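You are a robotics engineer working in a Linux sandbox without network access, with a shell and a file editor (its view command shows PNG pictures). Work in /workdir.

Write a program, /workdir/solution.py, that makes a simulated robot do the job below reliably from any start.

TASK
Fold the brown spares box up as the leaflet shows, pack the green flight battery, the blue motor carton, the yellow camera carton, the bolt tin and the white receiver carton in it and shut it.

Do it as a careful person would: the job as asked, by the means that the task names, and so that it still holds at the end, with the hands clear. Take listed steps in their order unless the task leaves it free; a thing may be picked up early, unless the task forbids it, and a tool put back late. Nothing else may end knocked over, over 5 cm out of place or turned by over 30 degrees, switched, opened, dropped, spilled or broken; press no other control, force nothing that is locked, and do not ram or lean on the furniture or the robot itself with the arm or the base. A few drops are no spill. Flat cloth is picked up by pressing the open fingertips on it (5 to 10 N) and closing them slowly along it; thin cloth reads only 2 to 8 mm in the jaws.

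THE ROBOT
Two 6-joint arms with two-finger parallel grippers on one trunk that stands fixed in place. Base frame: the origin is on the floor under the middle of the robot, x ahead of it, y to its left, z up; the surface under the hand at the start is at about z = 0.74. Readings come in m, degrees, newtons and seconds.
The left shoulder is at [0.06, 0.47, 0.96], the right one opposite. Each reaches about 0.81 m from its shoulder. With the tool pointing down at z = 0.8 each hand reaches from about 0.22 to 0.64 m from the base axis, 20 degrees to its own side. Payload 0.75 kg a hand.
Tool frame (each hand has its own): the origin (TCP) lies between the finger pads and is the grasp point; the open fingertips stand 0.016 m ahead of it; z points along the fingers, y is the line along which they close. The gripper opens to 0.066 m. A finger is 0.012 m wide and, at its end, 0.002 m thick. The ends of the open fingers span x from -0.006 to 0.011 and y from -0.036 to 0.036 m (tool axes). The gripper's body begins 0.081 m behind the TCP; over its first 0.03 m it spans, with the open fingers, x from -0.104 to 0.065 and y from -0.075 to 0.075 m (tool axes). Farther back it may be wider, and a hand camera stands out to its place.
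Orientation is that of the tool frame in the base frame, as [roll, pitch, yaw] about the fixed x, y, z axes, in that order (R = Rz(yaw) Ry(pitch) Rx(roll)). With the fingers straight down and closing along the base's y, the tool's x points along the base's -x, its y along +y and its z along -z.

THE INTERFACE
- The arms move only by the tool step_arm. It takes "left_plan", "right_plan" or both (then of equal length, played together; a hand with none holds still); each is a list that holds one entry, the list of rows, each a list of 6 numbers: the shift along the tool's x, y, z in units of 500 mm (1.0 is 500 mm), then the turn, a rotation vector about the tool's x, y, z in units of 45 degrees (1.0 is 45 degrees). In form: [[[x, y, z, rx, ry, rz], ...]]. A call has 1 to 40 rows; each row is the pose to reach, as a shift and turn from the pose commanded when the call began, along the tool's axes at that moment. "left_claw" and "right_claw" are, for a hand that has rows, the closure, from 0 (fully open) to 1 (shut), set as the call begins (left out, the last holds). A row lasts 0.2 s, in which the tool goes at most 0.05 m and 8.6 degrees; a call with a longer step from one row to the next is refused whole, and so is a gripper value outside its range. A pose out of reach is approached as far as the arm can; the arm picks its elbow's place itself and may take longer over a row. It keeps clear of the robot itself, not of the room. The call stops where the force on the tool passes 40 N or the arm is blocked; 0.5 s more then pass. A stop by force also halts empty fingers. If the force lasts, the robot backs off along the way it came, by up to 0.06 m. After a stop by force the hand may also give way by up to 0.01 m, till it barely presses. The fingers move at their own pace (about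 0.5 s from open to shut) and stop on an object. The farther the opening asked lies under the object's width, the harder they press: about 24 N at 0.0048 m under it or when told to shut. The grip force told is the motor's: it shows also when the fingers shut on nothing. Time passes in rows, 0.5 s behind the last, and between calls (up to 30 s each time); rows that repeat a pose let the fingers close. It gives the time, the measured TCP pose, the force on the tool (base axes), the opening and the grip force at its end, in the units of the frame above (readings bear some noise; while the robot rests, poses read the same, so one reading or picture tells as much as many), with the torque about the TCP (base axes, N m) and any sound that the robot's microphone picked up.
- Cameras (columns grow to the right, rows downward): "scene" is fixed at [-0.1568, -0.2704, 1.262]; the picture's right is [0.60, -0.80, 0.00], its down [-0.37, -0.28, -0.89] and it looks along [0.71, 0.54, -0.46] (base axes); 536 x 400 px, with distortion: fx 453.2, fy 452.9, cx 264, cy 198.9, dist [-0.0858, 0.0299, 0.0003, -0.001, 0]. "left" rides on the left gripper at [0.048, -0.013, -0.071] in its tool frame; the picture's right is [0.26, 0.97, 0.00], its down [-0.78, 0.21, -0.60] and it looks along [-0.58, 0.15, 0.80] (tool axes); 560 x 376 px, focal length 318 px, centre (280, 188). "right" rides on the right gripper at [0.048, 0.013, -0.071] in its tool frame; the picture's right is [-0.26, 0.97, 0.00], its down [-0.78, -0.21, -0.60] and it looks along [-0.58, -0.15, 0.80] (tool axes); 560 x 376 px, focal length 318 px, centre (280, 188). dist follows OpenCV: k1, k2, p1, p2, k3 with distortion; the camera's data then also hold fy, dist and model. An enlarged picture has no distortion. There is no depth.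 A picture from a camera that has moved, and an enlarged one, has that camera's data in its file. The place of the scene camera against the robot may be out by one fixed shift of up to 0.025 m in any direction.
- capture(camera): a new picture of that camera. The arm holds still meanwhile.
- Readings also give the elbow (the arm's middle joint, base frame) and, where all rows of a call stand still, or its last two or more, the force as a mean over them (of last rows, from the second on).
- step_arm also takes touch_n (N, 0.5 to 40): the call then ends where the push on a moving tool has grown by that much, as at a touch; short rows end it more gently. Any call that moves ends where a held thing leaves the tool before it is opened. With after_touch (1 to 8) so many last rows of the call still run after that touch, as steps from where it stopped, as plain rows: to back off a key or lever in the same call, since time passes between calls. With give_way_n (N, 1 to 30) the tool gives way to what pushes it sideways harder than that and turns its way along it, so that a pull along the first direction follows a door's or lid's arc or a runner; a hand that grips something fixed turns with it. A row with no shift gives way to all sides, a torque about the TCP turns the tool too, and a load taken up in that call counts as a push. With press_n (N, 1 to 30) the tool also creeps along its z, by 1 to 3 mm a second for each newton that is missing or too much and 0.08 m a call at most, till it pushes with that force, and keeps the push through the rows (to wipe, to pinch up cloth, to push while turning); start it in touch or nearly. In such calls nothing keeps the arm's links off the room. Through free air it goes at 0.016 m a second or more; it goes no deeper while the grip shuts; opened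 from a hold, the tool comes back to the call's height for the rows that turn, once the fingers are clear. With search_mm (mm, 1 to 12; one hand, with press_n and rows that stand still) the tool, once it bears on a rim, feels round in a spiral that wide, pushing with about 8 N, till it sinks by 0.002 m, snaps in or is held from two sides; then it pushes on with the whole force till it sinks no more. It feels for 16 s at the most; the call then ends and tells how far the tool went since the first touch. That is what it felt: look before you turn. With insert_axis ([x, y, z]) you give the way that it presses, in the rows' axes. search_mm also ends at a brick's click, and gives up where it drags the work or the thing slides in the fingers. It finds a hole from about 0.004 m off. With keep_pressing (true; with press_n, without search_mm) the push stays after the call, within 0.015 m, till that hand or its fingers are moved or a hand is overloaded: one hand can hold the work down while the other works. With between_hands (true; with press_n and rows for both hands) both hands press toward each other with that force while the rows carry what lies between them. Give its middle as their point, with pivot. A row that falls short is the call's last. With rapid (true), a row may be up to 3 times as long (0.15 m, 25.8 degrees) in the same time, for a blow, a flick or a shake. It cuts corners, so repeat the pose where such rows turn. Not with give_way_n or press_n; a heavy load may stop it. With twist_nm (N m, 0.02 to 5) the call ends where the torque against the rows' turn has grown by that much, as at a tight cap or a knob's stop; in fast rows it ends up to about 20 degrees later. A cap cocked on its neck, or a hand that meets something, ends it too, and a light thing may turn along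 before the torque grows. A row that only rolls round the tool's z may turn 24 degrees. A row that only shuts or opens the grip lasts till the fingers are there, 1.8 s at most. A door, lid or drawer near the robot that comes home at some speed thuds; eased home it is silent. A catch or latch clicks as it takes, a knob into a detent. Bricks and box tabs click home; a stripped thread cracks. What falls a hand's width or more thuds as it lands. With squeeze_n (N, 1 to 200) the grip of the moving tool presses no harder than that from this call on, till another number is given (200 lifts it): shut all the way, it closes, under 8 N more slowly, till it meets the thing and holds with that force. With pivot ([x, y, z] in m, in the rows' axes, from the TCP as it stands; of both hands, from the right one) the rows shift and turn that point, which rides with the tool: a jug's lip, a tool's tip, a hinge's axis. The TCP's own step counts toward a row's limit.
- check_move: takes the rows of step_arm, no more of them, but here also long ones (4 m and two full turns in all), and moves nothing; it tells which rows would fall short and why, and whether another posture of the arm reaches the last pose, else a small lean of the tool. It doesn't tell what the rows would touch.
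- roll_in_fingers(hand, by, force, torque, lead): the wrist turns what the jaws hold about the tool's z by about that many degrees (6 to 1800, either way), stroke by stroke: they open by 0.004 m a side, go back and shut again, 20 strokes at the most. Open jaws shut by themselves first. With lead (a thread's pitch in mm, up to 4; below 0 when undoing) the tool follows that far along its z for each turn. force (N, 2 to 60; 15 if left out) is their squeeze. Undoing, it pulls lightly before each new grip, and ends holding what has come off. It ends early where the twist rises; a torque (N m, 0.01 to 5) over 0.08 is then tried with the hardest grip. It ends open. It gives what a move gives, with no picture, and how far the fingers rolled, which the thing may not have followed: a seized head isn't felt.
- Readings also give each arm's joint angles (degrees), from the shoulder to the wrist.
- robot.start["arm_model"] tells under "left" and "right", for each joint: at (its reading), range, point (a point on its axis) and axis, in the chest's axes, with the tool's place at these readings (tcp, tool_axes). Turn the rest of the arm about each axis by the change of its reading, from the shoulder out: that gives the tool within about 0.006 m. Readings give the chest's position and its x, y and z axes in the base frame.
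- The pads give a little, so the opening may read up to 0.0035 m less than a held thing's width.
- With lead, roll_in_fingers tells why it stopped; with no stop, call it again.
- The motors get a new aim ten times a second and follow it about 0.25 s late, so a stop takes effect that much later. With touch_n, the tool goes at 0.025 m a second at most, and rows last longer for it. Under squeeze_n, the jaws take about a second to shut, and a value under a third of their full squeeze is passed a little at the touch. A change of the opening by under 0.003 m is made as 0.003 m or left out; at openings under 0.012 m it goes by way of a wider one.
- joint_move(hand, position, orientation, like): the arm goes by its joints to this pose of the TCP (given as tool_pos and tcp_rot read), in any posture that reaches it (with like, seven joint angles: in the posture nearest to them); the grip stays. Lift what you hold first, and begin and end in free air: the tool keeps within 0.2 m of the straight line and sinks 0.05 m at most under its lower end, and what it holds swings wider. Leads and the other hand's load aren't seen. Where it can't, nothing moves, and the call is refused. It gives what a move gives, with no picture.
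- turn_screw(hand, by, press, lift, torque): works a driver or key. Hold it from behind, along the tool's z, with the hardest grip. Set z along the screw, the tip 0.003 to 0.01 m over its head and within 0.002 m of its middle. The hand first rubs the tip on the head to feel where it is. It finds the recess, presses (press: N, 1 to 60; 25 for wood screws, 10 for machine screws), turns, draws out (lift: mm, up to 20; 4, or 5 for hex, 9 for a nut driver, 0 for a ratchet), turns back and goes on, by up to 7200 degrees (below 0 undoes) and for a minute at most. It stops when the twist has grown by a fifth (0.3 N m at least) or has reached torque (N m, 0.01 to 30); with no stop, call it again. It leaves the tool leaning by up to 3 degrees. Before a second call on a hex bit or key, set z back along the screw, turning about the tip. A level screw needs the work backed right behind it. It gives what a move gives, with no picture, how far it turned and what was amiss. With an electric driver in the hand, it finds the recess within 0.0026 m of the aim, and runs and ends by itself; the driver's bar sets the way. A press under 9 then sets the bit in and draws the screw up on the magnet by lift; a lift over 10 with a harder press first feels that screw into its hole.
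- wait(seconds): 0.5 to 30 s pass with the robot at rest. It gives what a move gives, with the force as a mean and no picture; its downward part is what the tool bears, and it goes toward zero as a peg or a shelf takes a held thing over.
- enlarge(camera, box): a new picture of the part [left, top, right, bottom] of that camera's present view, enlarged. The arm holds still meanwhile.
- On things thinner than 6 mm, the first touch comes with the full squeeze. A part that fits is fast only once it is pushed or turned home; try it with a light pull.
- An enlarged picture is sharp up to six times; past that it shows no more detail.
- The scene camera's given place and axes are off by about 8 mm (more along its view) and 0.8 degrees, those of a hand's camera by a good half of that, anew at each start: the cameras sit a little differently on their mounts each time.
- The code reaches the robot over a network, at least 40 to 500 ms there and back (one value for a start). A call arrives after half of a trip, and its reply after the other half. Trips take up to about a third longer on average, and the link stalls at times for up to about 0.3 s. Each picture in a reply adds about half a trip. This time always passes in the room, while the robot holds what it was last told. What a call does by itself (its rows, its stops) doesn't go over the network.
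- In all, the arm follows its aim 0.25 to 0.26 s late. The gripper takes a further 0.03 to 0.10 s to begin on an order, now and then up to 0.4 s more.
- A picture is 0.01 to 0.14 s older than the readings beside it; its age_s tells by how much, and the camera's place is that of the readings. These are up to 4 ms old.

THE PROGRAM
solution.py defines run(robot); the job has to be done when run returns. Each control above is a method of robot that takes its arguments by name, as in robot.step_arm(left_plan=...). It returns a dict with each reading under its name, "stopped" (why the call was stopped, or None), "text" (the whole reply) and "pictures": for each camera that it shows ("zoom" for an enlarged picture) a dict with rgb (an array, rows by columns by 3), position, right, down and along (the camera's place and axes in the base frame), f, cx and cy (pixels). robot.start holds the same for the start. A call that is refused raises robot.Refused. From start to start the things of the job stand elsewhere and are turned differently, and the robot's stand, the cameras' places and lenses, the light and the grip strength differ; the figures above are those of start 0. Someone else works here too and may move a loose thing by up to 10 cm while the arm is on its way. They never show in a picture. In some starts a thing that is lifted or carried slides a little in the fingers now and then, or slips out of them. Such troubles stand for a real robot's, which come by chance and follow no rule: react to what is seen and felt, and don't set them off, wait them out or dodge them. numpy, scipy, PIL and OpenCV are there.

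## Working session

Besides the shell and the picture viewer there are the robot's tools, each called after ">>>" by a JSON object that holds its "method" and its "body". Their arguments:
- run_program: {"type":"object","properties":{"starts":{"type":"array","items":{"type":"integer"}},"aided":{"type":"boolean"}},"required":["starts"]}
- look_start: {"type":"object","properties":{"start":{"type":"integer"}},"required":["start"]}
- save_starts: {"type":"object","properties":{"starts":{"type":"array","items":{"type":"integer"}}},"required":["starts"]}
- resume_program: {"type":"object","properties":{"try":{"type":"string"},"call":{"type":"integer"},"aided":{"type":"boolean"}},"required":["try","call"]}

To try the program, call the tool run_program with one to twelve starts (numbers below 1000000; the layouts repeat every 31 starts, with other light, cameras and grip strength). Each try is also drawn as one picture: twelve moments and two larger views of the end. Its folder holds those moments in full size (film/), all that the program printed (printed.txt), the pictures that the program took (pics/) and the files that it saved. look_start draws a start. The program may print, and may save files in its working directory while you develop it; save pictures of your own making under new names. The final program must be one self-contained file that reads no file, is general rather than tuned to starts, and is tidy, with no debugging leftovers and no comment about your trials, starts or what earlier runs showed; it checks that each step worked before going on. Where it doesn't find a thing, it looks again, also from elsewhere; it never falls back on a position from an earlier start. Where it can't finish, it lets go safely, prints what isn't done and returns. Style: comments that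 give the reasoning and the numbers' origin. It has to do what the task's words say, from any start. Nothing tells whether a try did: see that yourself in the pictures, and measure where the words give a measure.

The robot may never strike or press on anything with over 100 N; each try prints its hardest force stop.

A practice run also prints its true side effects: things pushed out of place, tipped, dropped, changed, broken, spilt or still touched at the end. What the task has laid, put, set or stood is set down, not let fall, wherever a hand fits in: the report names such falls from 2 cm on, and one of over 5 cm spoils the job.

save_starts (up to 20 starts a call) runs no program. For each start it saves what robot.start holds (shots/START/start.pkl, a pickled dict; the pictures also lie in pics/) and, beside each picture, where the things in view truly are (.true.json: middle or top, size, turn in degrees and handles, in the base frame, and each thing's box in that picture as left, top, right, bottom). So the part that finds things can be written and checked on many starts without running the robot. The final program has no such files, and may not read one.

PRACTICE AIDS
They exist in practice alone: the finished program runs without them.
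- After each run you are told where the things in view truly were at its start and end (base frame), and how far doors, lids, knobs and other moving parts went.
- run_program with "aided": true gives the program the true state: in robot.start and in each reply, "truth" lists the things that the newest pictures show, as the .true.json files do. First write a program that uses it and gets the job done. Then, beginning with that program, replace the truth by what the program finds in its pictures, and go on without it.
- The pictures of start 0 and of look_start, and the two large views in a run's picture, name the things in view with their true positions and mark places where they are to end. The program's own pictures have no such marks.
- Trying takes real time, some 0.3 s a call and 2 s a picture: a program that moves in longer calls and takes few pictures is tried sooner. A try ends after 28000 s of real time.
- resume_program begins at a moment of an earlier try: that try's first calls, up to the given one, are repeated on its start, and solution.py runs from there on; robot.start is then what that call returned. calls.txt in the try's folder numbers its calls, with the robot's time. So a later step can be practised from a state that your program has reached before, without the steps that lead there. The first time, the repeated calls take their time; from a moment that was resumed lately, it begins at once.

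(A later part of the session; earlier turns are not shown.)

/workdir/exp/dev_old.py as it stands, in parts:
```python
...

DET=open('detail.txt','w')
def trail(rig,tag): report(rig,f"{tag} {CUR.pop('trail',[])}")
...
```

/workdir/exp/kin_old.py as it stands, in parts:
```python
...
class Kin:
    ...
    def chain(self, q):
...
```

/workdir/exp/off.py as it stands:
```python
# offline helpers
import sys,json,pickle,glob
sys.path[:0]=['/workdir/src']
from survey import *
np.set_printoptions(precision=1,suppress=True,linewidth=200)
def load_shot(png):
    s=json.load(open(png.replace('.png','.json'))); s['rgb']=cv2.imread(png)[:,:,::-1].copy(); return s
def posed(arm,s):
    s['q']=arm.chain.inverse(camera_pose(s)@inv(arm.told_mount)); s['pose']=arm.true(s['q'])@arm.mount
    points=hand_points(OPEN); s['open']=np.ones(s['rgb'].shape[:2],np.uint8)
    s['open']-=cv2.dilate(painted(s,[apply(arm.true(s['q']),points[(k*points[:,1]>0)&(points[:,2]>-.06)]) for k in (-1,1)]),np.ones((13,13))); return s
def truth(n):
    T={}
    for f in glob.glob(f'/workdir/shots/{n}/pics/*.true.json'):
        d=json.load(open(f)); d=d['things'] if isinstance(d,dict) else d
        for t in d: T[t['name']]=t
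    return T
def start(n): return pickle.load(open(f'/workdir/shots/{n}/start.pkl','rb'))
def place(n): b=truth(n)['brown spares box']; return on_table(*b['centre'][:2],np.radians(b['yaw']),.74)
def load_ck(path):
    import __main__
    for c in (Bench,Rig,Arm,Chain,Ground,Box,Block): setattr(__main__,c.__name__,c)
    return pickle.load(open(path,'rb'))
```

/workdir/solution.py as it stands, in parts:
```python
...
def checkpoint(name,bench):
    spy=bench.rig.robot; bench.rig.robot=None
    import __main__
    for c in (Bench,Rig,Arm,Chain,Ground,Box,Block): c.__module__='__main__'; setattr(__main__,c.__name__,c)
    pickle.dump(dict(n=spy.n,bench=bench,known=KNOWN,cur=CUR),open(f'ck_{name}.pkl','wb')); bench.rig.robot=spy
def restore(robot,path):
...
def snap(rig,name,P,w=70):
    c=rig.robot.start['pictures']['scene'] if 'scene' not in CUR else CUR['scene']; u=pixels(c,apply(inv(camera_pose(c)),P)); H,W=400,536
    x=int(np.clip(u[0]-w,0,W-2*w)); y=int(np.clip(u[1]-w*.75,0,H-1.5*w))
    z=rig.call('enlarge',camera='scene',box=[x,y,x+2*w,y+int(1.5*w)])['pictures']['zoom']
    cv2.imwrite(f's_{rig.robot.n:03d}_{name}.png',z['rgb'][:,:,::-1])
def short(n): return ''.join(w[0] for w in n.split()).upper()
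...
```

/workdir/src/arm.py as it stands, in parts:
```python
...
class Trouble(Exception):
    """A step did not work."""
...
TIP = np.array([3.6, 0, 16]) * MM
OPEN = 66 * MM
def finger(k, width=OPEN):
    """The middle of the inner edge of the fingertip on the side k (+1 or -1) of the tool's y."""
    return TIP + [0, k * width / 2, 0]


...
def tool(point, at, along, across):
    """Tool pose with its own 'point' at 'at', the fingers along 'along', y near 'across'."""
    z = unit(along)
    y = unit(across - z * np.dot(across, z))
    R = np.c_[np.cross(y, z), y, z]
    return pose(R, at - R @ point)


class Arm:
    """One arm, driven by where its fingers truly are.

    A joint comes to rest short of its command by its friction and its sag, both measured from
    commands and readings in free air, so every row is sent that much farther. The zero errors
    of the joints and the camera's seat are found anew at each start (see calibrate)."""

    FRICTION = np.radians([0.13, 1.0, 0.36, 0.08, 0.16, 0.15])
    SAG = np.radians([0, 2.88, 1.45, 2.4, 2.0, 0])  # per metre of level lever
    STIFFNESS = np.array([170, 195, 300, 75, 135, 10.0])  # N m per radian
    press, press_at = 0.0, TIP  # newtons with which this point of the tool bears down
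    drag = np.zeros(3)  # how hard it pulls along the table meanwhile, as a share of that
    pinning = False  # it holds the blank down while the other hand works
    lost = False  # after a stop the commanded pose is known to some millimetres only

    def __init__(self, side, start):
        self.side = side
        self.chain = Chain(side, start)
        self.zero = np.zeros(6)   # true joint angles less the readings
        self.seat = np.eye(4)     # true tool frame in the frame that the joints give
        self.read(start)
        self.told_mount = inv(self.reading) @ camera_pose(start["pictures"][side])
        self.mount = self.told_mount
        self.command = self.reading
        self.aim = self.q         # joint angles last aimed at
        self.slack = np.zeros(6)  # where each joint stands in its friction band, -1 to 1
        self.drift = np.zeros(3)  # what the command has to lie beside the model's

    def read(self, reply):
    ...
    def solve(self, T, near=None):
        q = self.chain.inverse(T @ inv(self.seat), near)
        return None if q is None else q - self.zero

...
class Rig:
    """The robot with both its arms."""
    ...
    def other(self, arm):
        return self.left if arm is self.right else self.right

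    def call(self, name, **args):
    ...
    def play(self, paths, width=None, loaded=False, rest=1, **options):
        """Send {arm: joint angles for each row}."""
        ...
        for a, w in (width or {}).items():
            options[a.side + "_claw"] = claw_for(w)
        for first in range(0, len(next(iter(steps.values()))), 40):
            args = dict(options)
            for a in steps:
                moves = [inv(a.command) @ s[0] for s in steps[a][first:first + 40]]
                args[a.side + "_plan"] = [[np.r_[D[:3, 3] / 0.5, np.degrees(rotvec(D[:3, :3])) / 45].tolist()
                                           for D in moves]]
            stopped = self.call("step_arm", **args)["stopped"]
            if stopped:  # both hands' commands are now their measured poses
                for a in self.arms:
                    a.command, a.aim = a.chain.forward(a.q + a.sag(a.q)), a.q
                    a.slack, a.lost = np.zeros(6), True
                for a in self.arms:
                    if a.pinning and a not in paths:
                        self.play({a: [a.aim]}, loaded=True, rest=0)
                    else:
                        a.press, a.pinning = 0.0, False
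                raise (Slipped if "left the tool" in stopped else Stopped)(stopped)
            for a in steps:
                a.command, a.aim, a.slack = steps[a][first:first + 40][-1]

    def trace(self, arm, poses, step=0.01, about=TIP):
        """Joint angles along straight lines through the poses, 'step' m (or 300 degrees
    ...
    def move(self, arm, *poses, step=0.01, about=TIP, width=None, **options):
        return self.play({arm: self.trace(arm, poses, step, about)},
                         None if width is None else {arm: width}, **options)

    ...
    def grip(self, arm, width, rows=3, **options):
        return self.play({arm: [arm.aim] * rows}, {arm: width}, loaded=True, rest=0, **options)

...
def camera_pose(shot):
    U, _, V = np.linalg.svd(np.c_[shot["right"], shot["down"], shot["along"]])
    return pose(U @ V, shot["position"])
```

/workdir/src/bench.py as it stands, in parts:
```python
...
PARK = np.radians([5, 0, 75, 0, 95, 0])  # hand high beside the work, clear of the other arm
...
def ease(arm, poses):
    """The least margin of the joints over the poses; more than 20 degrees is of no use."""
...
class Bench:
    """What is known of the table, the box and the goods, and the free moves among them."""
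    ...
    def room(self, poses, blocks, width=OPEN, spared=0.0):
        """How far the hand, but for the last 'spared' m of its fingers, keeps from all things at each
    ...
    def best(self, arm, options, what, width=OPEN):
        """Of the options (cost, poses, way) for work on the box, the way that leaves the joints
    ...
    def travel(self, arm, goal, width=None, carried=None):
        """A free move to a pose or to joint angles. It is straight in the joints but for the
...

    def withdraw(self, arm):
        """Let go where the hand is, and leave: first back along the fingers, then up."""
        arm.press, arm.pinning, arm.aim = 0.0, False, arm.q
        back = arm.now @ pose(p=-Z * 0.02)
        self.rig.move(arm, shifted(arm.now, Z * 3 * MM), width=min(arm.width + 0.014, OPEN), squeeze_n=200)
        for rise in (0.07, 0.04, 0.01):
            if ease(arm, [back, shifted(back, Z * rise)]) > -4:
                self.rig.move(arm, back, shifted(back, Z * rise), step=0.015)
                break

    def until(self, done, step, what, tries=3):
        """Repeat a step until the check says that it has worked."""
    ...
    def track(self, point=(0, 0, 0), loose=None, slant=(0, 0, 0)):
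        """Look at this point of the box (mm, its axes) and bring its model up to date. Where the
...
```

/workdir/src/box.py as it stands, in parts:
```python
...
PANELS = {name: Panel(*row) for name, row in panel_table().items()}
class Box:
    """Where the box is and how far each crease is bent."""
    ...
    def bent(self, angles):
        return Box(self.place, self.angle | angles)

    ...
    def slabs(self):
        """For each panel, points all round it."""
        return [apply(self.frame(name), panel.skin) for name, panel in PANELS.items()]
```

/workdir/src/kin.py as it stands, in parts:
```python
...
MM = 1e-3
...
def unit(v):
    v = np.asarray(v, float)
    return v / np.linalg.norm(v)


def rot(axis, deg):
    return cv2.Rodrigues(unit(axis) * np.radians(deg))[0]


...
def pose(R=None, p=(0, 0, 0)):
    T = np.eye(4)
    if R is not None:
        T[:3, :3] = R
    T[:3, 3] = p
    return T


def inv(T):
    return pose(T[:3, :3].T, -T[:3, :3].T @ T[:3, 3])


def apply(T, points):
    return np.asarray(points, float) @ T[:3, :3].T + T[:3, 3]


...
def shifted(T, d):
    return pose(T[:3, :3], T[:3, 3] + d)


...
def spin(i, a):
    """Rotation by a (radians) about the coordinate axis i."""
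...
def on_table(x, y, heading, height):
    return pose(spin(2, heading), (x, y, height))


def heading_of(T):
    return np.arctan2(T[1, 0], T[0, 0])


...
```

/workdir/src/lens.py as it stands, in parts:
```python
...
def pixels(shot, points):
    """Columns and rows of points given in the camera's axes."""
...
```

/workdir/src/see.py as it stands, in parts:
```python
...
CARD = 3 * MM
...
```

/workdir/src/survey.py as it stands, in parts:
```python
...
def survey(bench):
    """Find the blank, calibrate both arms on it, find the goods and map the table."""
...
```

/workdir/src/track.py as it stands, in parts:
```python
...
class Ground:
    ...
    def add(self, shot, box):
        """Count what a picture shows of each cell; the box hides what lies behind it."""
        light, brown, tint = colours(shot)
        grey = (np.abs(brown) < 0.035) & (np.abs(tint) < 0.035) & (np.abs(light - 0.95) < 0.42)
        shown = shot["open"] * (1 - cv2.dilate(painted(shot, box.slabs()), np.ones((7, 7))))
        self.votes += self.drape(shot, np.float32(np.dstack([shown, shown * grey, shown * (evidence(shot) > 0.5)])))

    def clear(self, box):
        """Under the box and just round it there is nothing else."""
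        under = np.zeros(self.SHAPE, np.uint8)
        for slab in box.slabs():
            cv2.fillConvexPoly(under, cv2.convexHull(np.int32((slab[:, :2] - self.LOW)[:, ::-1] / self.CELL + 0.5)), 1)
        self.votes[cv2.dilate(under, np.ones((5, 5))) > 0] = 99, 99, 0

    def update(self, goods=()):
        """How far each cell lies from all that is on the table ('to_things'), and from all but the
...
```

```bash
cd /workdir && cp src/fold.py src_old1/fold_last.py && cat > src/fold.py <<'E'
from survey import *
# ---------------------------------------------------------------- creasing

INNER, MIDDLE, OUTER = -1, 0, 1


class Stance:
    """A hand that works across a crease: the jaws close at right angles to it.

    Places are in mm from the crease: x outward, z up. 'roll' tips the hand's top inward, about
    the crease. Free choices, made for the arm's sake: which finger is the outer one ('flip'),
    a lean about the line along which the jaws close, and the place along the crease."""

    def __init__(self, arm, frame, flip=1, lean=0, along=0):
        self.arm, self.frame, self.flip, self.lean, self.along = arm, frame, flip, lean, along

    def tip(self, which, width):
        """The lowest point of that fingertip; its edge is 10 mm wide."""
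        return finger(which * self.flip, width * MM) + X * 5 * MM * np.clip(-self.lean / 5, -1, 1)

    def at(self, which, x, z, roll, width):
        R = self.frame[:3, :3] @ spin(1, -np.radians(roll))
        R = tool(np.zeros(3), np.zeros(3), -R[:, 2], self.flip * R[:, 0])[:3, :3] @ spin(1, np.radians(self.lean))
        return pose(R, apply(self.frame, np.array([x, self.along, z]) * MM) - R @ self.tip(which, width))

    def where(self, which):
        """x and z of a fingertip, as the readings have it."""
        return apply(inv(self.frame) @ self.arm.now, self.tip(which, self.arm.width / MM))[::2] / MM

    def go(self, rig, key, step=0.012, **options):
        rig.move(self.arm, self.at(*key), step=step, about=self.tip(key[0], key[4]), **options)


def stance(bench, name, keys, places=(0,), most_lean=30):
    """The left hand's best stance at this crease for these poses, and how good it is."""
    options = [Stance(bench.rig.left, bench.box.crease(name), flip, lean, along) for flip in (1, -1)
               for lean in range(-most_lean, most_lean + 1, 10) for along in places]
    return bench.best(bench.rig.left, [(abs(s.lean) / 2 + abs(s.along) / 8, [s.at(*key) for key in keys], s) for s in options],
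                      f"work at the {name}")


def polar(r, angle, out=0.0):
    """The point r mm up a panel that stands at this angle, 'out' mm off its outer side."""
    a = np.radians(angle)
    return r * np.cos(a) + out * np.sin(a), r * np.sin(a) - out * np.cos(a)


def sprung(angle):
    """Where a crease comes to rest after it was bent this far (measured on this card)."""
    return 0.6 * (angle - 13)


PRESS = 17  # N on the fingertip that holds the blank down


def bear(rig, st, which, x, z, roll, width, force=PRESS):
    """Set one fingertip down at x, z and press with it. Returns where the readings have it."""
    arm, tip = st.arm, st.tip(which, width)
    arm.press, arm.drag = 0, np.zeros(3)
    path = rig.trace(arm, [st.at(which, x, z + 4, roll, width), st.at(which, x, z, roll, width)], 0.005, tip)
    rig.play({arm: path}, loaded=True, rest=0)
    arm.press, arm.press_at = force, tip
    rig.play({arm: [arm.aim]}, loaded=True, rest=0)
    return st.where(which)


class Rocker:
    """A hand whose inner fingertip pins the blank beside a crease while the hand rolls about that
    tip and the jaws move. Both jaws move alike, so the hand has to go along with them."""

    def __init__(self, bench, st, back, wide, height):
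        self.rig, self.st, self.arm, self.roll = bench.rig, st, st.arm, 0.0
        rig = self.rig
        bench.travel(st.arm, st.at(INNER, -back, height + 40, 0, wide), OPEN)
        rig.move(st.arm, st.at(INNER, -back, height + 18, 0, wide), st.at(INNER, -back, height + 8, 0, wide),
                 step=0.015, width=wide * MM, squeeze_n=200)
        x, z = -back - 0.7 * (st.where(INNER)[0] + back), 0.0
        if height < 3:
            # The outer tip has to graze the table, which may end before the panel does. So both
            # tips feel the card, and the hand rolls till the outer one is the card's 3 mm lower.
            outer = bear(rig, st, OUTER, x + 0.6 * wide, 0, -4, wide, 8)[1]
            st.arm.press = 0
            st.go(rig, (OUTER, x + 0.6 * wide, 8, 0, wide), loaded=True, rest=0)
            st.go(rig, (INNER, x, 8, 0, wide), loaded=True, rest=0)
            z = bear(rig, st, INNER, x, 0, 2, wide, 8)[1]
            self.felt = outer, z, bear(rig, st, OUTER, x + wide, z - 3, -5, wide, 8)[1]
            self.roll = np.degrees((outer - 2.9 - z) / wide)
        self.x, self.z = bear(rig, st, INNER, x, z, self.roll, wide)

    @property
    def width(self):
        return self.arm.width / MM

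    def to(self, roll, width, shut=0.0, squeeze=7, pace=3.5, press=PRESS):
        """Roll while the jaws go to 'width'; they are told to shut by 'shut' mm more. Under 8 N
        they close 2.8 mm in a row, and they open faster than the arm can follow."""
        st, arm = self.st, self.arm
        for _ in range(2):
            n = int(max(abs(roll - self.roll) / pace, (self.width - width) / 2.8)) + 1
            path = [arm.aim]
            for k in range(1, n + 1):
                w = width if width > self.width else self.width + (width - self.width) * k / n
                path.append(arm.solve(st.at(INNER, self.x, self.z, self.roll + (roll - self.roll) * k / n, w), path[-1]))
                if path[-1] is None:
                    raise Trouble(f"the {arm.side} hand cannot roll there")
            arm.press, arm.press_at = press, st.tip(INNER, width)
            # While the jaws squeeze, a pull inward moves their load from the pinning finger to the outer one.
            arm.drag = -st.frame[:3, 0] * (0.33 if shut else 0)
            try:
                self.rig.play({arm: path[1:]}, {arm: (width - shut) * MM}, loaded=True, rest=0, squeeze_n=squeeze)
                self.roll = roll
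                break
            except Slipped:  # the panel's edge has begun to slide on the finger, as it has to
                x, z = st.where(OUTER) - st.where(INNER)
                self.roll = np.degrees(np.arctan2(z, x))

    def leave(self, steep):
        """Open in steps: a rolled hand that opens at once rams its lower fingertip into the table.
        The blank stays pinned until the panel has sprung back. A steep panel needs the hand rolled
        back to get free; a low one would be dragged down by that."""
        for _ in range(5):
            width = min(self.width + min(9 / max(np.sin(np.radians(self.roll)), 0.1), 22), 66)
            self.to(min(self.roll, 74 - width) if steep else self.roll, width, squeeze=200, pace=8, press=10)
            if width > 62:
                break
        self.arm.press = 0
        back = self.arm.goal @ pose(p=-Z * 0.025)
        self.rig.move(self.arm, back, shifted(back, Z * 0.04), step=0.015, rest=0)


def carried(length, back, up, roll):
    """The opening at this roll if the panel's edge sticks to the outer finger 'up' mm above the tip."""
    a = np.radians(roll)
    along, across = back * np.cos(a), back * np.sin(a) + up
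    return along + np.sqrt(max(length ** 2 - across ** 2, 0))


def peel(bench, st, length, back):
    """Raise a flat panel: the outer fingertip grips its 3 mm cut edge and carries it round."""
    hand = Rocker(bench, st, back, min(back + length + 7, 66), 0)
    level = hand.roll
    hand.to(level, back + length, 8, 11)
    hand.to(level + 4, hand.width, 8, 11, pace=1)
    hand.to(20, hand.width - 1, 7, 11)
    hand.to(42, hand.width - 3.5, 5, 9)
    hand.leave(False)
    return 48


def bend(bench, st, length, angle, most):
    """Take a panel that stands off the table on to 'most' degrees. A low one is first carried by
    its edge, since it slides on the finger only when 50 degrees steeper than the hand's roll.
    Then the outer tip pushes it round the crease. Returns the angle that it aimed at."""
    edge, height = polar(length, angle, 1.5)
    back = min(61.5 - edge, length + 4)
    hand = Rocker(bench, st, back, 66, height)
    ways = [np.add(polar(0.62 * back, a, 1.5), (back, -3)) for a in np.linspace(90, most, 2 + int((most - 90) / 30))]
    ways = [(np.degrees(np.arctan2(v, u)), np.hypot(u, v)) for u, v in ways]
    if angle < 55:
        hand.to(0, back + edge, 5)
        for roll in (22, 44):
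            hand.to(roll, max(carried(length, back, height - 3, roll), hand.width - 10), 3)
        steeper = np.degrees(np.arcsin(min((0.7 * back + height - 3) / length, 1)))
        if steeper < 42:
            ways, most = [], 44 + steeper
        else:
            ways = [(44, back * np.sin(np.radians(most - 5)) / np.sin(np.radians(most - 49)))]
    for roll, width in ways:
        while hand.width > width + 2:
            before = hand.width
            share = min(1, 12 / (before - width))
            hand.to(hand.roll + (roll - hand.roll) * share, before + (width - before) * share)
            if hand.width > before - 0.4 * share * (before - width):
                break
    hand.leave(most > 120)
    return most


# For each kind of panel: its length and the pin's place behind the crease for the first lift (mm), the
# angle at which it has to rest at the least, and how far it is bent for that. Sides and wings must stand
# nearly upright to pass each other. The flap is left short of that: its spring holds the lid shut.
CREASING = {"side": (51.5, 8, 79, 165), "wing": (43, 8, 78, 160), "flap": (44, 8, 60, 120), "wall": (51, 3.5, 42, 136)}
ROCKING = [(INNER, -10, 0, 0, 66), (INNER, -10, 0, 44, 50), (INNER, -45, 0, 0, 66), (INNER, -45, 0, 35, 35), (INNER, -20, 80, 0, 66)]


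def crease(bench, name):
    """Card springs back by almost half, and the jaws span little more than a panel, so the panel
    is taken up in three or four goes, with a look after each."""
    length, back, least, most = CREASING[name.split()[-1]]
    point = apply(PANELS[name].crease, -X * 0.03) / MM

    def stands():
        return bench.track(point, {name: (0, 110)})[name] >= least

    def go():
        st, angle = stance(bench, name, ROCKING, (0, 25, -25))[0], bench.box.angle[name]
        reached = peel(bench, st, length, back) if angle < 6 else bend(bench, st, length, angle, most if angle > 62 else min(most, 136))
        bench.box = bench.box.bent({name: sprung(reached)})

    if not stands():
        bench.until(stands, go, f"fold the {name} up", 9)


# ---------------------------------------------------------------- moving the box

def berth(bench, y, extra):
    """The best place for the box and a way there. Near x = 0.42, with the lid to the right, the left
    arm reaches every crease. 'extra' are points (mm) where the fingers will need room."""
    box, ground = bench.box, bench.ground
    skin = np.vstack(Box(np.eye(4), box.angle).slabs())[::2]
    needed = np.vstack([skin, np.pad(extra, ((0, 0), (0, 1))) * MM])
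    now = np.r_[box.place[:2, 3], np.degrees(heading_of(box.place)) % 360]

    def place(p):
        return on_table(p[0], p[1], np.radians(p[2]), box.place[2, 3])

    def crowding(p, points):
        points = apply(place(p), points)
        return max(0.012 - min(ground.at(ground.to_things, points).min(), points[:, 0].min() - 0.13), 0) / MM

    def cost(p):
        return np.sum(((p - [0.42, y, 178]) / [0.015, 0.07, 7]) ** 2) + crowding(p, needed) / 3

    goal = min((np.array([x, v, a]) for x in np.arange(0.39, 0.48, 0.01) for v in np.arange(0.1, 0.47, 0.01)
                for a in range(166, 191, 4)), key=cost)
    if cost(now) < cost(goal) + 0.8:
        return []
    t = np.linspace(0, 1, 17)[:, None]
    ways = [(np.hypot(dx, dy) * 50 + abs(goal[2] + turn - now[2]) / 30, now + t * (goal + [0, 0, turn] - now) + np.sin(np.pi * t) * [dx, dy, 0])
            for dx in np.arange(-0.12, 0.1, 0.03) for dy in np.arange(-0.09, 0.1, 0.03) for turn in (-360, 0, 360)]
    return [place(p) for p in min(ways, key=lambda way: way[0] + sum(crowding(p, skin) for p in way[1]) / 4)[1]]


def wall_grips(bench, name):
    """Grips from above on a standing wall: (cost, pose in the box's axes)."""
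    frame = inv(bench.box.place) @ bench.box.crease(name)
    return [(abs(lean) / 4, Stance(bench.rig.left, frame, flip, lean).at(MIDDLE, -3.2 if name == "front wall" else 1, 16, 0, 30))
            for flip in (1, -1) for lean in range(-40, 41, 10)]


def carry_by_wall(bench, poses):
    """Take the wall at the first pose, go through the others and let go."""
    rig, arm = bench.rig, bench.rig.left
    bench.travel(arm, shifted(poses[0], Z * 0.06), 36 * MM)
    rig.move(arm, poses[0], step=0.015, rest=0)
    rig.grip(arm, 0, rows=4, squeeze_n=200)
    if not 0.001 < arm.width < 0.014:
        raise Trouble("the wall is not between the jaws")
    rig.move(arm, *poses[1:], step=0.014)
    rig.grip(arm, 30 * MM, rows=2)
    rig.move(arm, shifted(poses[-1], Z * 0.06), step=0.02, rest=0)


def slide(bench, name, y, extra):
    """Slide the box to its berth by a standing wall, with a new grip where the wrist runs out."""
    def go():
        way = berth(bench, y, extra)
        for end in (17, 12, 8, 4):
            options = [(cost, [shifted(way[0] @ G, Z * 0.06)] + [B @ G for B in way[:end]], G) for cost, G in wall_grips(bench, name)]
            if max(ease(bench.rig.left, poses) for _, poses, _ in options) > 0:
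                break
        G = bench.best(bench.rig.left, options, f"take the {name}", 30 * MM)[0]
        carry_by_wall(bench, [B @ G for B in way[:end]])
        bench.box = Box(way[end - 1], bench.box.angle)

    def there():
        bench.track((0, 30, 0), {name: (60, 100)} if "side" in name else None)
        return not berth(bench, y, extra)

    if berth(bench, y, extra):
        bench.until(there, go, "slide the box within reach", 5)


def pin(bench):
    """The right hand holds the lid down with both open fingertips, so that the blank cannot slide."""
    rig, arm = bench.rig, bench.rig.right
    if arm.pinning:
        return
    options = []
    for x, y in ((0, 335), (0, 295), (0, 255), (40, 335), (-40, 335)):
        point = apply(bench.box.place, np.array([x, y, 2]) * MM)
        out = unit((point - arm.chain.shoulder) * [1, 1, 0])
        for lean in range(0, 51, 10):
            for flip in (1, -1):
                T = tool(TIP + X * 5 * MM * flip * (lean > 0), point, rot(np.cross(out, Z), lean) @ -Z, flip * np.cross(Z, out))
                options.append((lean / 5 + (335 - y + abs(x)) / 20, [shifted(T, Z * 0.06), T], T))
    T = bench.best(arm, options, "hold the lid down")[0]
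    bench.travel(arm, shifted(T, Z * 0.06), OPEN)
    rig.move(arm, shifted(T, Z * 0.01), step=0.02, rest=0)
    rig.move(arm, T, step=0.005, rest=0)
    arm.press, arm.press_at, arm.drag, arm.pinning = 14, TIP, np.zeros(3), True
    rig.play({arm: [arm.aim]}, loaded=True)


def unpin(bench):
    arm = bench.rig.right
    if arm.pinning:
        arm.press, arm.pinning = 0, False
        bench.rig.move(arm, shifted(arm.goal, Z * 0.01), shifted(arm.goal, Z * 0.06), step=0.015, loaded=True)
    bench.travel(arm, PARK)


# ---------------------------------------------------------------- ears and walls

def holding(box, name, point, toward, flip, lean):
    """The tool pose that pinches this point of a panel (mm on the flat blank), with the fingers
    pointing 'toward' along the panel and leaning in its plane."""
    along = spin(2, np.radians(lean)) @ np.r_[toward, 0.0]
    return box.frame(name) @ tool(TIP, np.r_[np.array(point) * MM, CARD / 2], along, flip * Z)


def fold_ear(bench, name):
    """A push on an ear only slides the light blank, so the jaws take the ear and turn it, far enough
    for it to rest nearly square."""
    rig, arm, side, most = bench.rig, bench.rig.left, PANELS[name].parent, 155
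    sx, sy = np.sign(PANELS[name].crease[:2, 3])

    def look():
        # Seen from the box's middle, an ear that is not in stands out against the table.
        return bench.track((sx * 80, sy * 80, 0), {side: (70, 95), name: (0, 90)}, (-0.35 * sx, 0, 0))[name] > 50

    def go():
        pin(bench)
        look()
        box = bench.box
        start, wall = box.angle[name], (box.angle[side] + 88) / 2

        def poses(flip, lean):
            def at(ear, height=130):
                return holding(box.bent({name: ear, side: wall}), name, (sx * height, sy * 128), (-sx, 0), flip, lean)
            return ([at(start, 180)] + [at(a) for a in np.linspace(start, most, 12)]
                    + [at(a) for a in np.linspace(most, sprung(most), 6)] + [at(sprung(most), 180)])

        above, held, *turn, away = bench.best(arm, [(abs(a) / 3, poses(f, a), poses(f, a)) for f in (1, -1) for a in range(-30, 31, 10)],
                                              f"take the {name}", 30 * MM)[0]
        bench.travel(arm, above, 30 * MM)
        rig.move(arm, held, step=0.015, rest=0)
        rig.grip(arm, 0, squeeze_n=10)
        if arm.width < 1 * MM:
            raise Trouble("it is not between the jaws")
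        rig.move(arm, *turn, step=0.016)
        rig.grip(arm, 24 * MM, rows=1, squeeze_n=200)
        rig.move(arm, away, step=0.02, rest=0)
        bench.box = box.bent({name: sprung(most)})

    bench.until(look, go, f"turn the {name} in")


def raise_front(bench):
    """Take the half raised inner wall, crease it fully while the table holds the front wall, and
    then carry the front wall up by it."""
    rig, arm, box = bench.rig, bench.rig.left, bench.box
    start, front = max(box.angle["inner wall"], 62), max(box.angle["front wall"], 0)

    def poses(flip, lean, most):
        def at(front, inner, reach=184):
            return holding(box.bent({"front wall": front, "inner wall": min(inner, 155 - front)}), "inner wall", (0, -reach), (0, 1), flip, lean)
        rest = sprung(most)
        return [[at(front, start, 235), at(front, start)],
                [at(0, a) for a in np.linspace(start, 138, 7)] if front < 10 else [at(front, start)],
                [at(front, a) for a in ((120, 100, 75) if front < 10 else (75,))],
                [shifted(at(a, 75), -Z * 2 * MM) for a in np.linspace(front, 92, 8)] + [at(a, 75) for a in (75, 60, sprung(92))],
                [at(sprung(92), 75, 225)]]

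    options = [(abs(a) / 4, poses(f, a, 92)) for f in (1, -1) for a in range(-30, 31, 10)]
    down, over, back, up, away = bench.best(arm, [(cost, sum(p, []), p) for cost, p in options], "take the inner wall", 30 * MM)[0]
    bench.travel(arm, down[0], 52 * MM)
    rig.move(arm, down[1], step=0.015, rest=0)
    rig.grip(arm, 0, rows=4, squeeze_n=200)
    if arm.width < 1 * MM:
        raise Trouble("it is not between the jaws")
    # A push on the table keeps the narrow wall top flat, so that the outer crease takes the bend.
    arm.press, arm.press_at, arm.drag = 8, TIP + Z * 0.035, np.zeros(3)
    rig.move(arm, *over, step=0.012, loaded=True)
    arm.press = 0
    rig.move(arm, *back, step=0.016, loaded=True, rest=0)
    rig.move(arm, *up, step=0.014)
    rig.grip(arm, 24 * MM, rows=1)
    rig.move(arm, *away, step=0.02, rest=0)
    bench.box = box.bent({"front wall": sprung(92), "inner wall": 75})


LOCKED = {"front wall": 89.5, "wall top": 85, "inner wall": 95, "left side": 89, "right side": 89,
          "left front ear": 90, "right front ear": 90}


def roll_over(bench):
    """The open jaws push the front wall upright, close on it and the inner wall like a fork on a
    ridge, sink, and squeeze the two together at the floor, where the tabs find their slots."""
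    rig = bench.rig
    st = stance(bench, "front wall", [(OUTER, 70, 36, -38, 48), (OUTER, -2, 36, -38, 48), (OUTER, 2, 3, 0, 35)], most_lean=10)[0]
    bench.travel(st.arm, st.at(OUTER, 85, 80, -38, 48), 48 * MM)
    st.go(rig, (OUTER, 70, 36, -38, 48), 0.015, rest=0)
    st.go(rig, (OUTER, -2, 36, -38, 48), 0.008)
    for x, z, roll, width, squeeze in ((-1, 28, -33, 38, 7), (-1, 20, -24, 31, 7), (-1, 19, -10, 21, 7), (-1, 22, 0, 20, 7),
                                       (0, 24, 3, 29, 200), (1, 12, 5, 29, 200), (1.5, 12, 2, 35, 200), (1.5, 3.5, 2, 35, 200)):
        st.go(rig, (OUTER, x, z, roll, width), 0.004, width=width * MM, squeeze_n=squeeze, loaded=True)
    rig.text = ""
    for roll in (2, 0, -6, 2, -6, 2):
        st.go(rig, (OUTER, 1.5, 3, roll, max(st.arm.width / MM - 8, 9)), 0.004, width=0, loaded=True)
        if st.arm.width < 10 * MM and roll > 0:
            break
    rig.grip(st.arm, 30 * MM, rows=2)
    st.go(rig, (MIDDLE, -3, 90, 0, 30), 0.015)
    bench.box = bench.box.bent(LOCKED)
E
cat > exp/dev.py <<'E'
from fold import *
import pickle, sys, time, traceback
np.set_printoptions(precision=1,suppress=True,linewidth=200)
LOG=open('log.txt','w'); DET=open('detail.txt','w')
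def say(*a): print(*a,file=LOG,flush=True); det(*a)
def det(*a): print(*a,file=DET,flush=True)
KNOWN={}; CUR={}
class Spy:
    def __init__(s,robot,n=0): s.r=robot; s.n=n; s.start=robot.start; s.Refused=robot.Refused; s.t=0; s.note(robot.start); CUR['spy']=s
    def note(s,r):
        s.last=r; s.t=r.get('time',s.t)
        if r.get('truth'): s.truth={t['name'].replace('brown spares box','').strip():t for t in r['truth']}; KNOWN.update(s.truth)
    def __getattr__(s,name):
        def f(**k):
            s.n+=1; r=getattr(s.r,name)(**k); s.note(r)
            if r.get('stopped'): (det if 'left the tool' in r['stopped'] else say)('   STOP',s.n,r['stopped'][:90])
            for l in r['text'].split('\n'):
                if any(w in l for w in ('sound','click','thud','heard','short','slid')): say('   TXT',s.n,l[:160])
            if name=='step_arm' and 'bench' in CUR and 'corr' in CUR and CUR['bench'].box is not None: step_note(s,r,k)
            return r
        return f
def angles(T=None): return ' '.join(f"{short(n)}={t['now']:.0f}" for n,t in sorted((T or CUR['spy'].truth).items()) if 'now' in t and abs(t['now'])>1.5)
def step_note(s,r,k):
    b=CUR['bench']; side='left' if 'left_plan' in k else 'right'; a=getattr(b.rig,side); a.read(r); B=CUR['corr']@true_place(); t=KNOWN['']
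    T=inv(B)@a.now
    if T[2,3]<.12: det(f"    {s.n} {s.t:.0f}s {side[0]} {sys._getframe(4).f_code.co_name}<{sys._getframe(5).f_code.co_name} tips {apply(T,finger(1,a.width))*1000} {apply(T,finger(-1,a.width))*1000} w={a.width*1000:.1f} g={r[side+'_grip_force']:.0f} F={(B[:3,:3].T@a.force).round()} | {angles()} @{t['centre'][0]*1000:.0f},{t['centre'][1]*1000:.0f},{t['centre'][2]*1000-740:.0f},{t['yaw']:.0f}")
def checkpoint(name,bench):
    spy=bench.rig.robot; bench.rig.robot=None
    import __main__
    for c in (Bench,Rig,Arm,Chain,Ground,Box,Block): c.__module__='__main__'; setattr(__main__,c.__name__,c)
    pickle.dump(dict(n=spy.n,bench=bench,known=KNOWN,corr=CUR.get('corr')),open(f'ck_{name}.pkl','wb')); bench.rig.robot=spy; say(f'CK {name} {spy.n} {spy.t:.0f}s')
def restore(robot,path):
    import __main__
    for c in (Bench,Rig,Arm,Chain,Ground,Box,Block): setattr(__main__,c.__name__,c)
    d=pickle.load(open(path,'rb')); KNOWN.update(d['known']); CUR['corr']=d['corr']; CUR['bench']=b=d['bench']; b.rig.robot=Spy(robot,d['n']); b.rig.robot.truth=KNOWN; return b
def true_place(): b=KNOWN['']; return on_table(*b['centre'][:2],np.radians(b['yaw']),0.74)
def snap(rig,name,P,w=70):
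    c=CUR.get('scene') or rig.look(); CUR['scene']=c; u=pixels(c,apply(inv(camera_pose(c)),P)); H,W=400,536
    x=int(np.clip(u[0]-w,0,W-2*w)); y=int(np.clip(u[1]-w*.75,0,H-1.5*w))
    z=rig.call('enlarge',camera='scene',box=[x,y,x+2*w,y+int(1.5*w)])['pictures']['zoom']
    cv2.imwrite(f's_{rig.robot.n:03d}_{name}.png',z['rgb'][:,:,::-1])
def short(n): return ''.join(w[0] for w in n.split()).upper()
def save_map(bench,name='map.png'):
    g=bench.ground; im=np.zeros(g.SHAPE+(3,),np.uint8); im[...,1]=np.clip(g.to_things*2500,0,200)*(g.to_things>0)+50*(g.to_things>0); im[...,2]=200*(g.to_tall<0); im[...,0]=255*g.board
    for s in bench.box.slabs():
        c=np.int32((s[:,1::-1]-g.LOW[::-1])/g.CELL); cv2.polylines(im,[cv2.convexHull(c)],True,(255,255,255))
    cv2.imwrite(name,im[::-1,::-1])
def wrap(owner,name,after):
    f=owner[name] if isinstance(owner,dict) else getattr(owner,name)
    def g(*a,**k):
        r=f(*a,**k); after(r,*a,**k); return r
    owner.__setitem__(name,g) if isinstance(owner,dict) else setattr(owner,name,g)
def _refit(r,box,shot,loose):
    b,share=r; s=CUR['spy']; D=inv(CUR['corr']@true_place())@b.place
    pickle.dump(dict(place=box.place,angle=box.angle,loose=loose,pose=shot['pose'],open=np.packbits(shot['open']),true=CUR['corr']@true_place(),ang={n:t['now'] for n,t in KNOWN.items() if 'now' in t}),open(f'rf_{s.n:04d}.pkl','wb'))
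    say(f"  {s.n} {s.t:.0f}s fit {share:.2f} e {D[0,3]*1000:.0f},{D[1,3]*1000:.0f},{np.degrees(heading_of(D)):.1f} @{b.place[0,3]*1000:.0f},{b.place[1,3]*1000:.0f},{np.degrees(heading_of(b.place))%360:.0f}",*[f"{short(n)} {b.angle[n]:.0f}/{KNOWN.get(n,{}).get('now',-99):.0f}"+('' if n in s.truth else '?') for n in loose])
def _spot(r,shot,name,*a):
    share,b=r; t=KNOWN.get(name); s=CUR['spy']; e=''
    if b is not None and t and 'corr' in CUR: e=f"e {(b.place[:3,3]-apply(CUR['corr'],[*t['centre'][:2],t['foot_top_z'][0]]))*1000} {(np.degrees(heading_of(b.place))-t['yaw']+45)%90-45:.0f} @{np.multiply(t['centre'],1000)} t{t.get('tilt')}"
    say(f"  {s.n} {s.t:.0f}s spot {name.split()[0]} {share:.2f} {e}")
def _calibrate(r,*a): CUR['corr']=r[0]@inv(true_place()); say('cal',list(r[1].values()),round(r[2],2),(r[0]-true_place())[:3,3]*1000)
_print=print
def hook():
    G=globals(); wrap(G,'refit',_refit); wrap(G,'spot',_spot); wrap(G,'calibrate',_calibrate)
    wrap(Bench,'best',lambda r,b,arm,o,what,*a: (say if r[1]<3 else det)('  best',what,round(r[1]),*((r[0].flip,r[0].lean,r[0].along) if isinstance(r[0],Stance) else ())))
    wrap(Rocker,'__init__',lambda r,s,*a: hasattr(s,'felt') and say('  felt',np.array(s.felt),round(s.roll,1)))
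    wrap(Bench,'withdraw',lambda r,b,arm: say('  WITHDRAW',arm.side,repr(sys.exc_info()[1])))
def begin(robot):
    hook(); CUR['bench']=b=Bench(Rig(Spy(robot))); return b
def guarded(f):
    def run(robot):
        try: f(robot)
        except Exception: say('FAILED',traceback.format_exc()[-700:])
    return run
E
cat > exp/e41.py <<'E'
from dev import *
@guarded
def run(robot):
    bench=begin(robot); survey(bench); save_map(bench); checkpoint('cal',bench)
    def rating(name):
        try: return stance(bench,name,ROCKING,(0,25,-25))[1]
        except Trouble: return -99
    first,second=sorted(('left side','right side'),key=lambda n:-rating(n))
    crease(bench,first); checkpoint('s1',bench)
    slide(bench,first,.33,[(x,-235) for x in (-70,0,70)]+[(-165,0),(165,0)]); checkpoint('sl',bench)
    crease(bench,second); checkpoint('s2',bench)
    for n in ('left front ear','right front ear'): fold_ear(bench,n)
    checkpoint('e',bench)
    crease(bench,'inner wall'); checkpoint('i',bench)
    pin(bench); raise_front(bench); bench.track((0,-70,0),{'front wall':(0,100),'inner wall':(30,110)}); checkpoint('u',bench)
    roll_over(bench); bench.track((0,-70,0),{'front wall':(30,100)}); say(angles()); checkpoint('f',bench)
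E
echo "src/kin.py src/lens.py src/arm.py src/see.py src/box.py src/track.py src/goods.py src/bench.py src/survey.py src/fold.py" > parts.txt
./b exp/e41.py; cd exp; python3 - <<'E'
import sys; sys.path[:0]=['/workdir/src']
from off import *
from fold import *
import time
for n in (1,20,24,26):
    d=load_ck(f'/workdir/runs/068_start{n}/ck_cal.pkl'); b=d['bench']; b.ground.clear(b.box); b.ground.update(); t=time.time(); out=[]
    for name in ('left side','right side'):
        try: s,e=stance(b,name,ROCKING,(0,25,-25)); out.append((s.flip,s.lean,s.along,round(e)))
        except Trouble as e: out.append(None)
    t1=time.time(); w=berth(b,.33,[(x,-235) for x in (-70,0,70)]+[(-165,0),(165,0)])
    print(n,out,[(B[:2,3]*1000,round(np.degrees(heading_of(B))%360)) for B in w[::8]],round(t1-t,1),round(time.time()-t1,1))
E
```

```text
1 [(1, 10, 0, 10), (-1, 0, 0, 19)] [(array([391. , 272.2]), 166), (array([405.5, 301.1]), 172), (array([420., 330.]), 178)] 0.2 0.9
20 [(1, 20, 0, -17), (-1, 0, 0, 10)] [(array([528.6, 355.8]), 156), (array([474.3, 342.9]), 167), (array([420., 330.]), 178)] 0.4 0.7
24 [(1, 10, 0, 1), (1, 0, 0, 18)] [(array([414., 206.]), 169), (array([417., 223.]), 174), (array([420., 240.]), 178)] 0.3 0.7
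26 [(1, -10, 25, -21), (1, 0, -25, 2)] [(array([475.1, 141.8]), 178), (array([447.5, 190.9]), 178), (array([420., 240.]), 178)] 0.2 0.8
```

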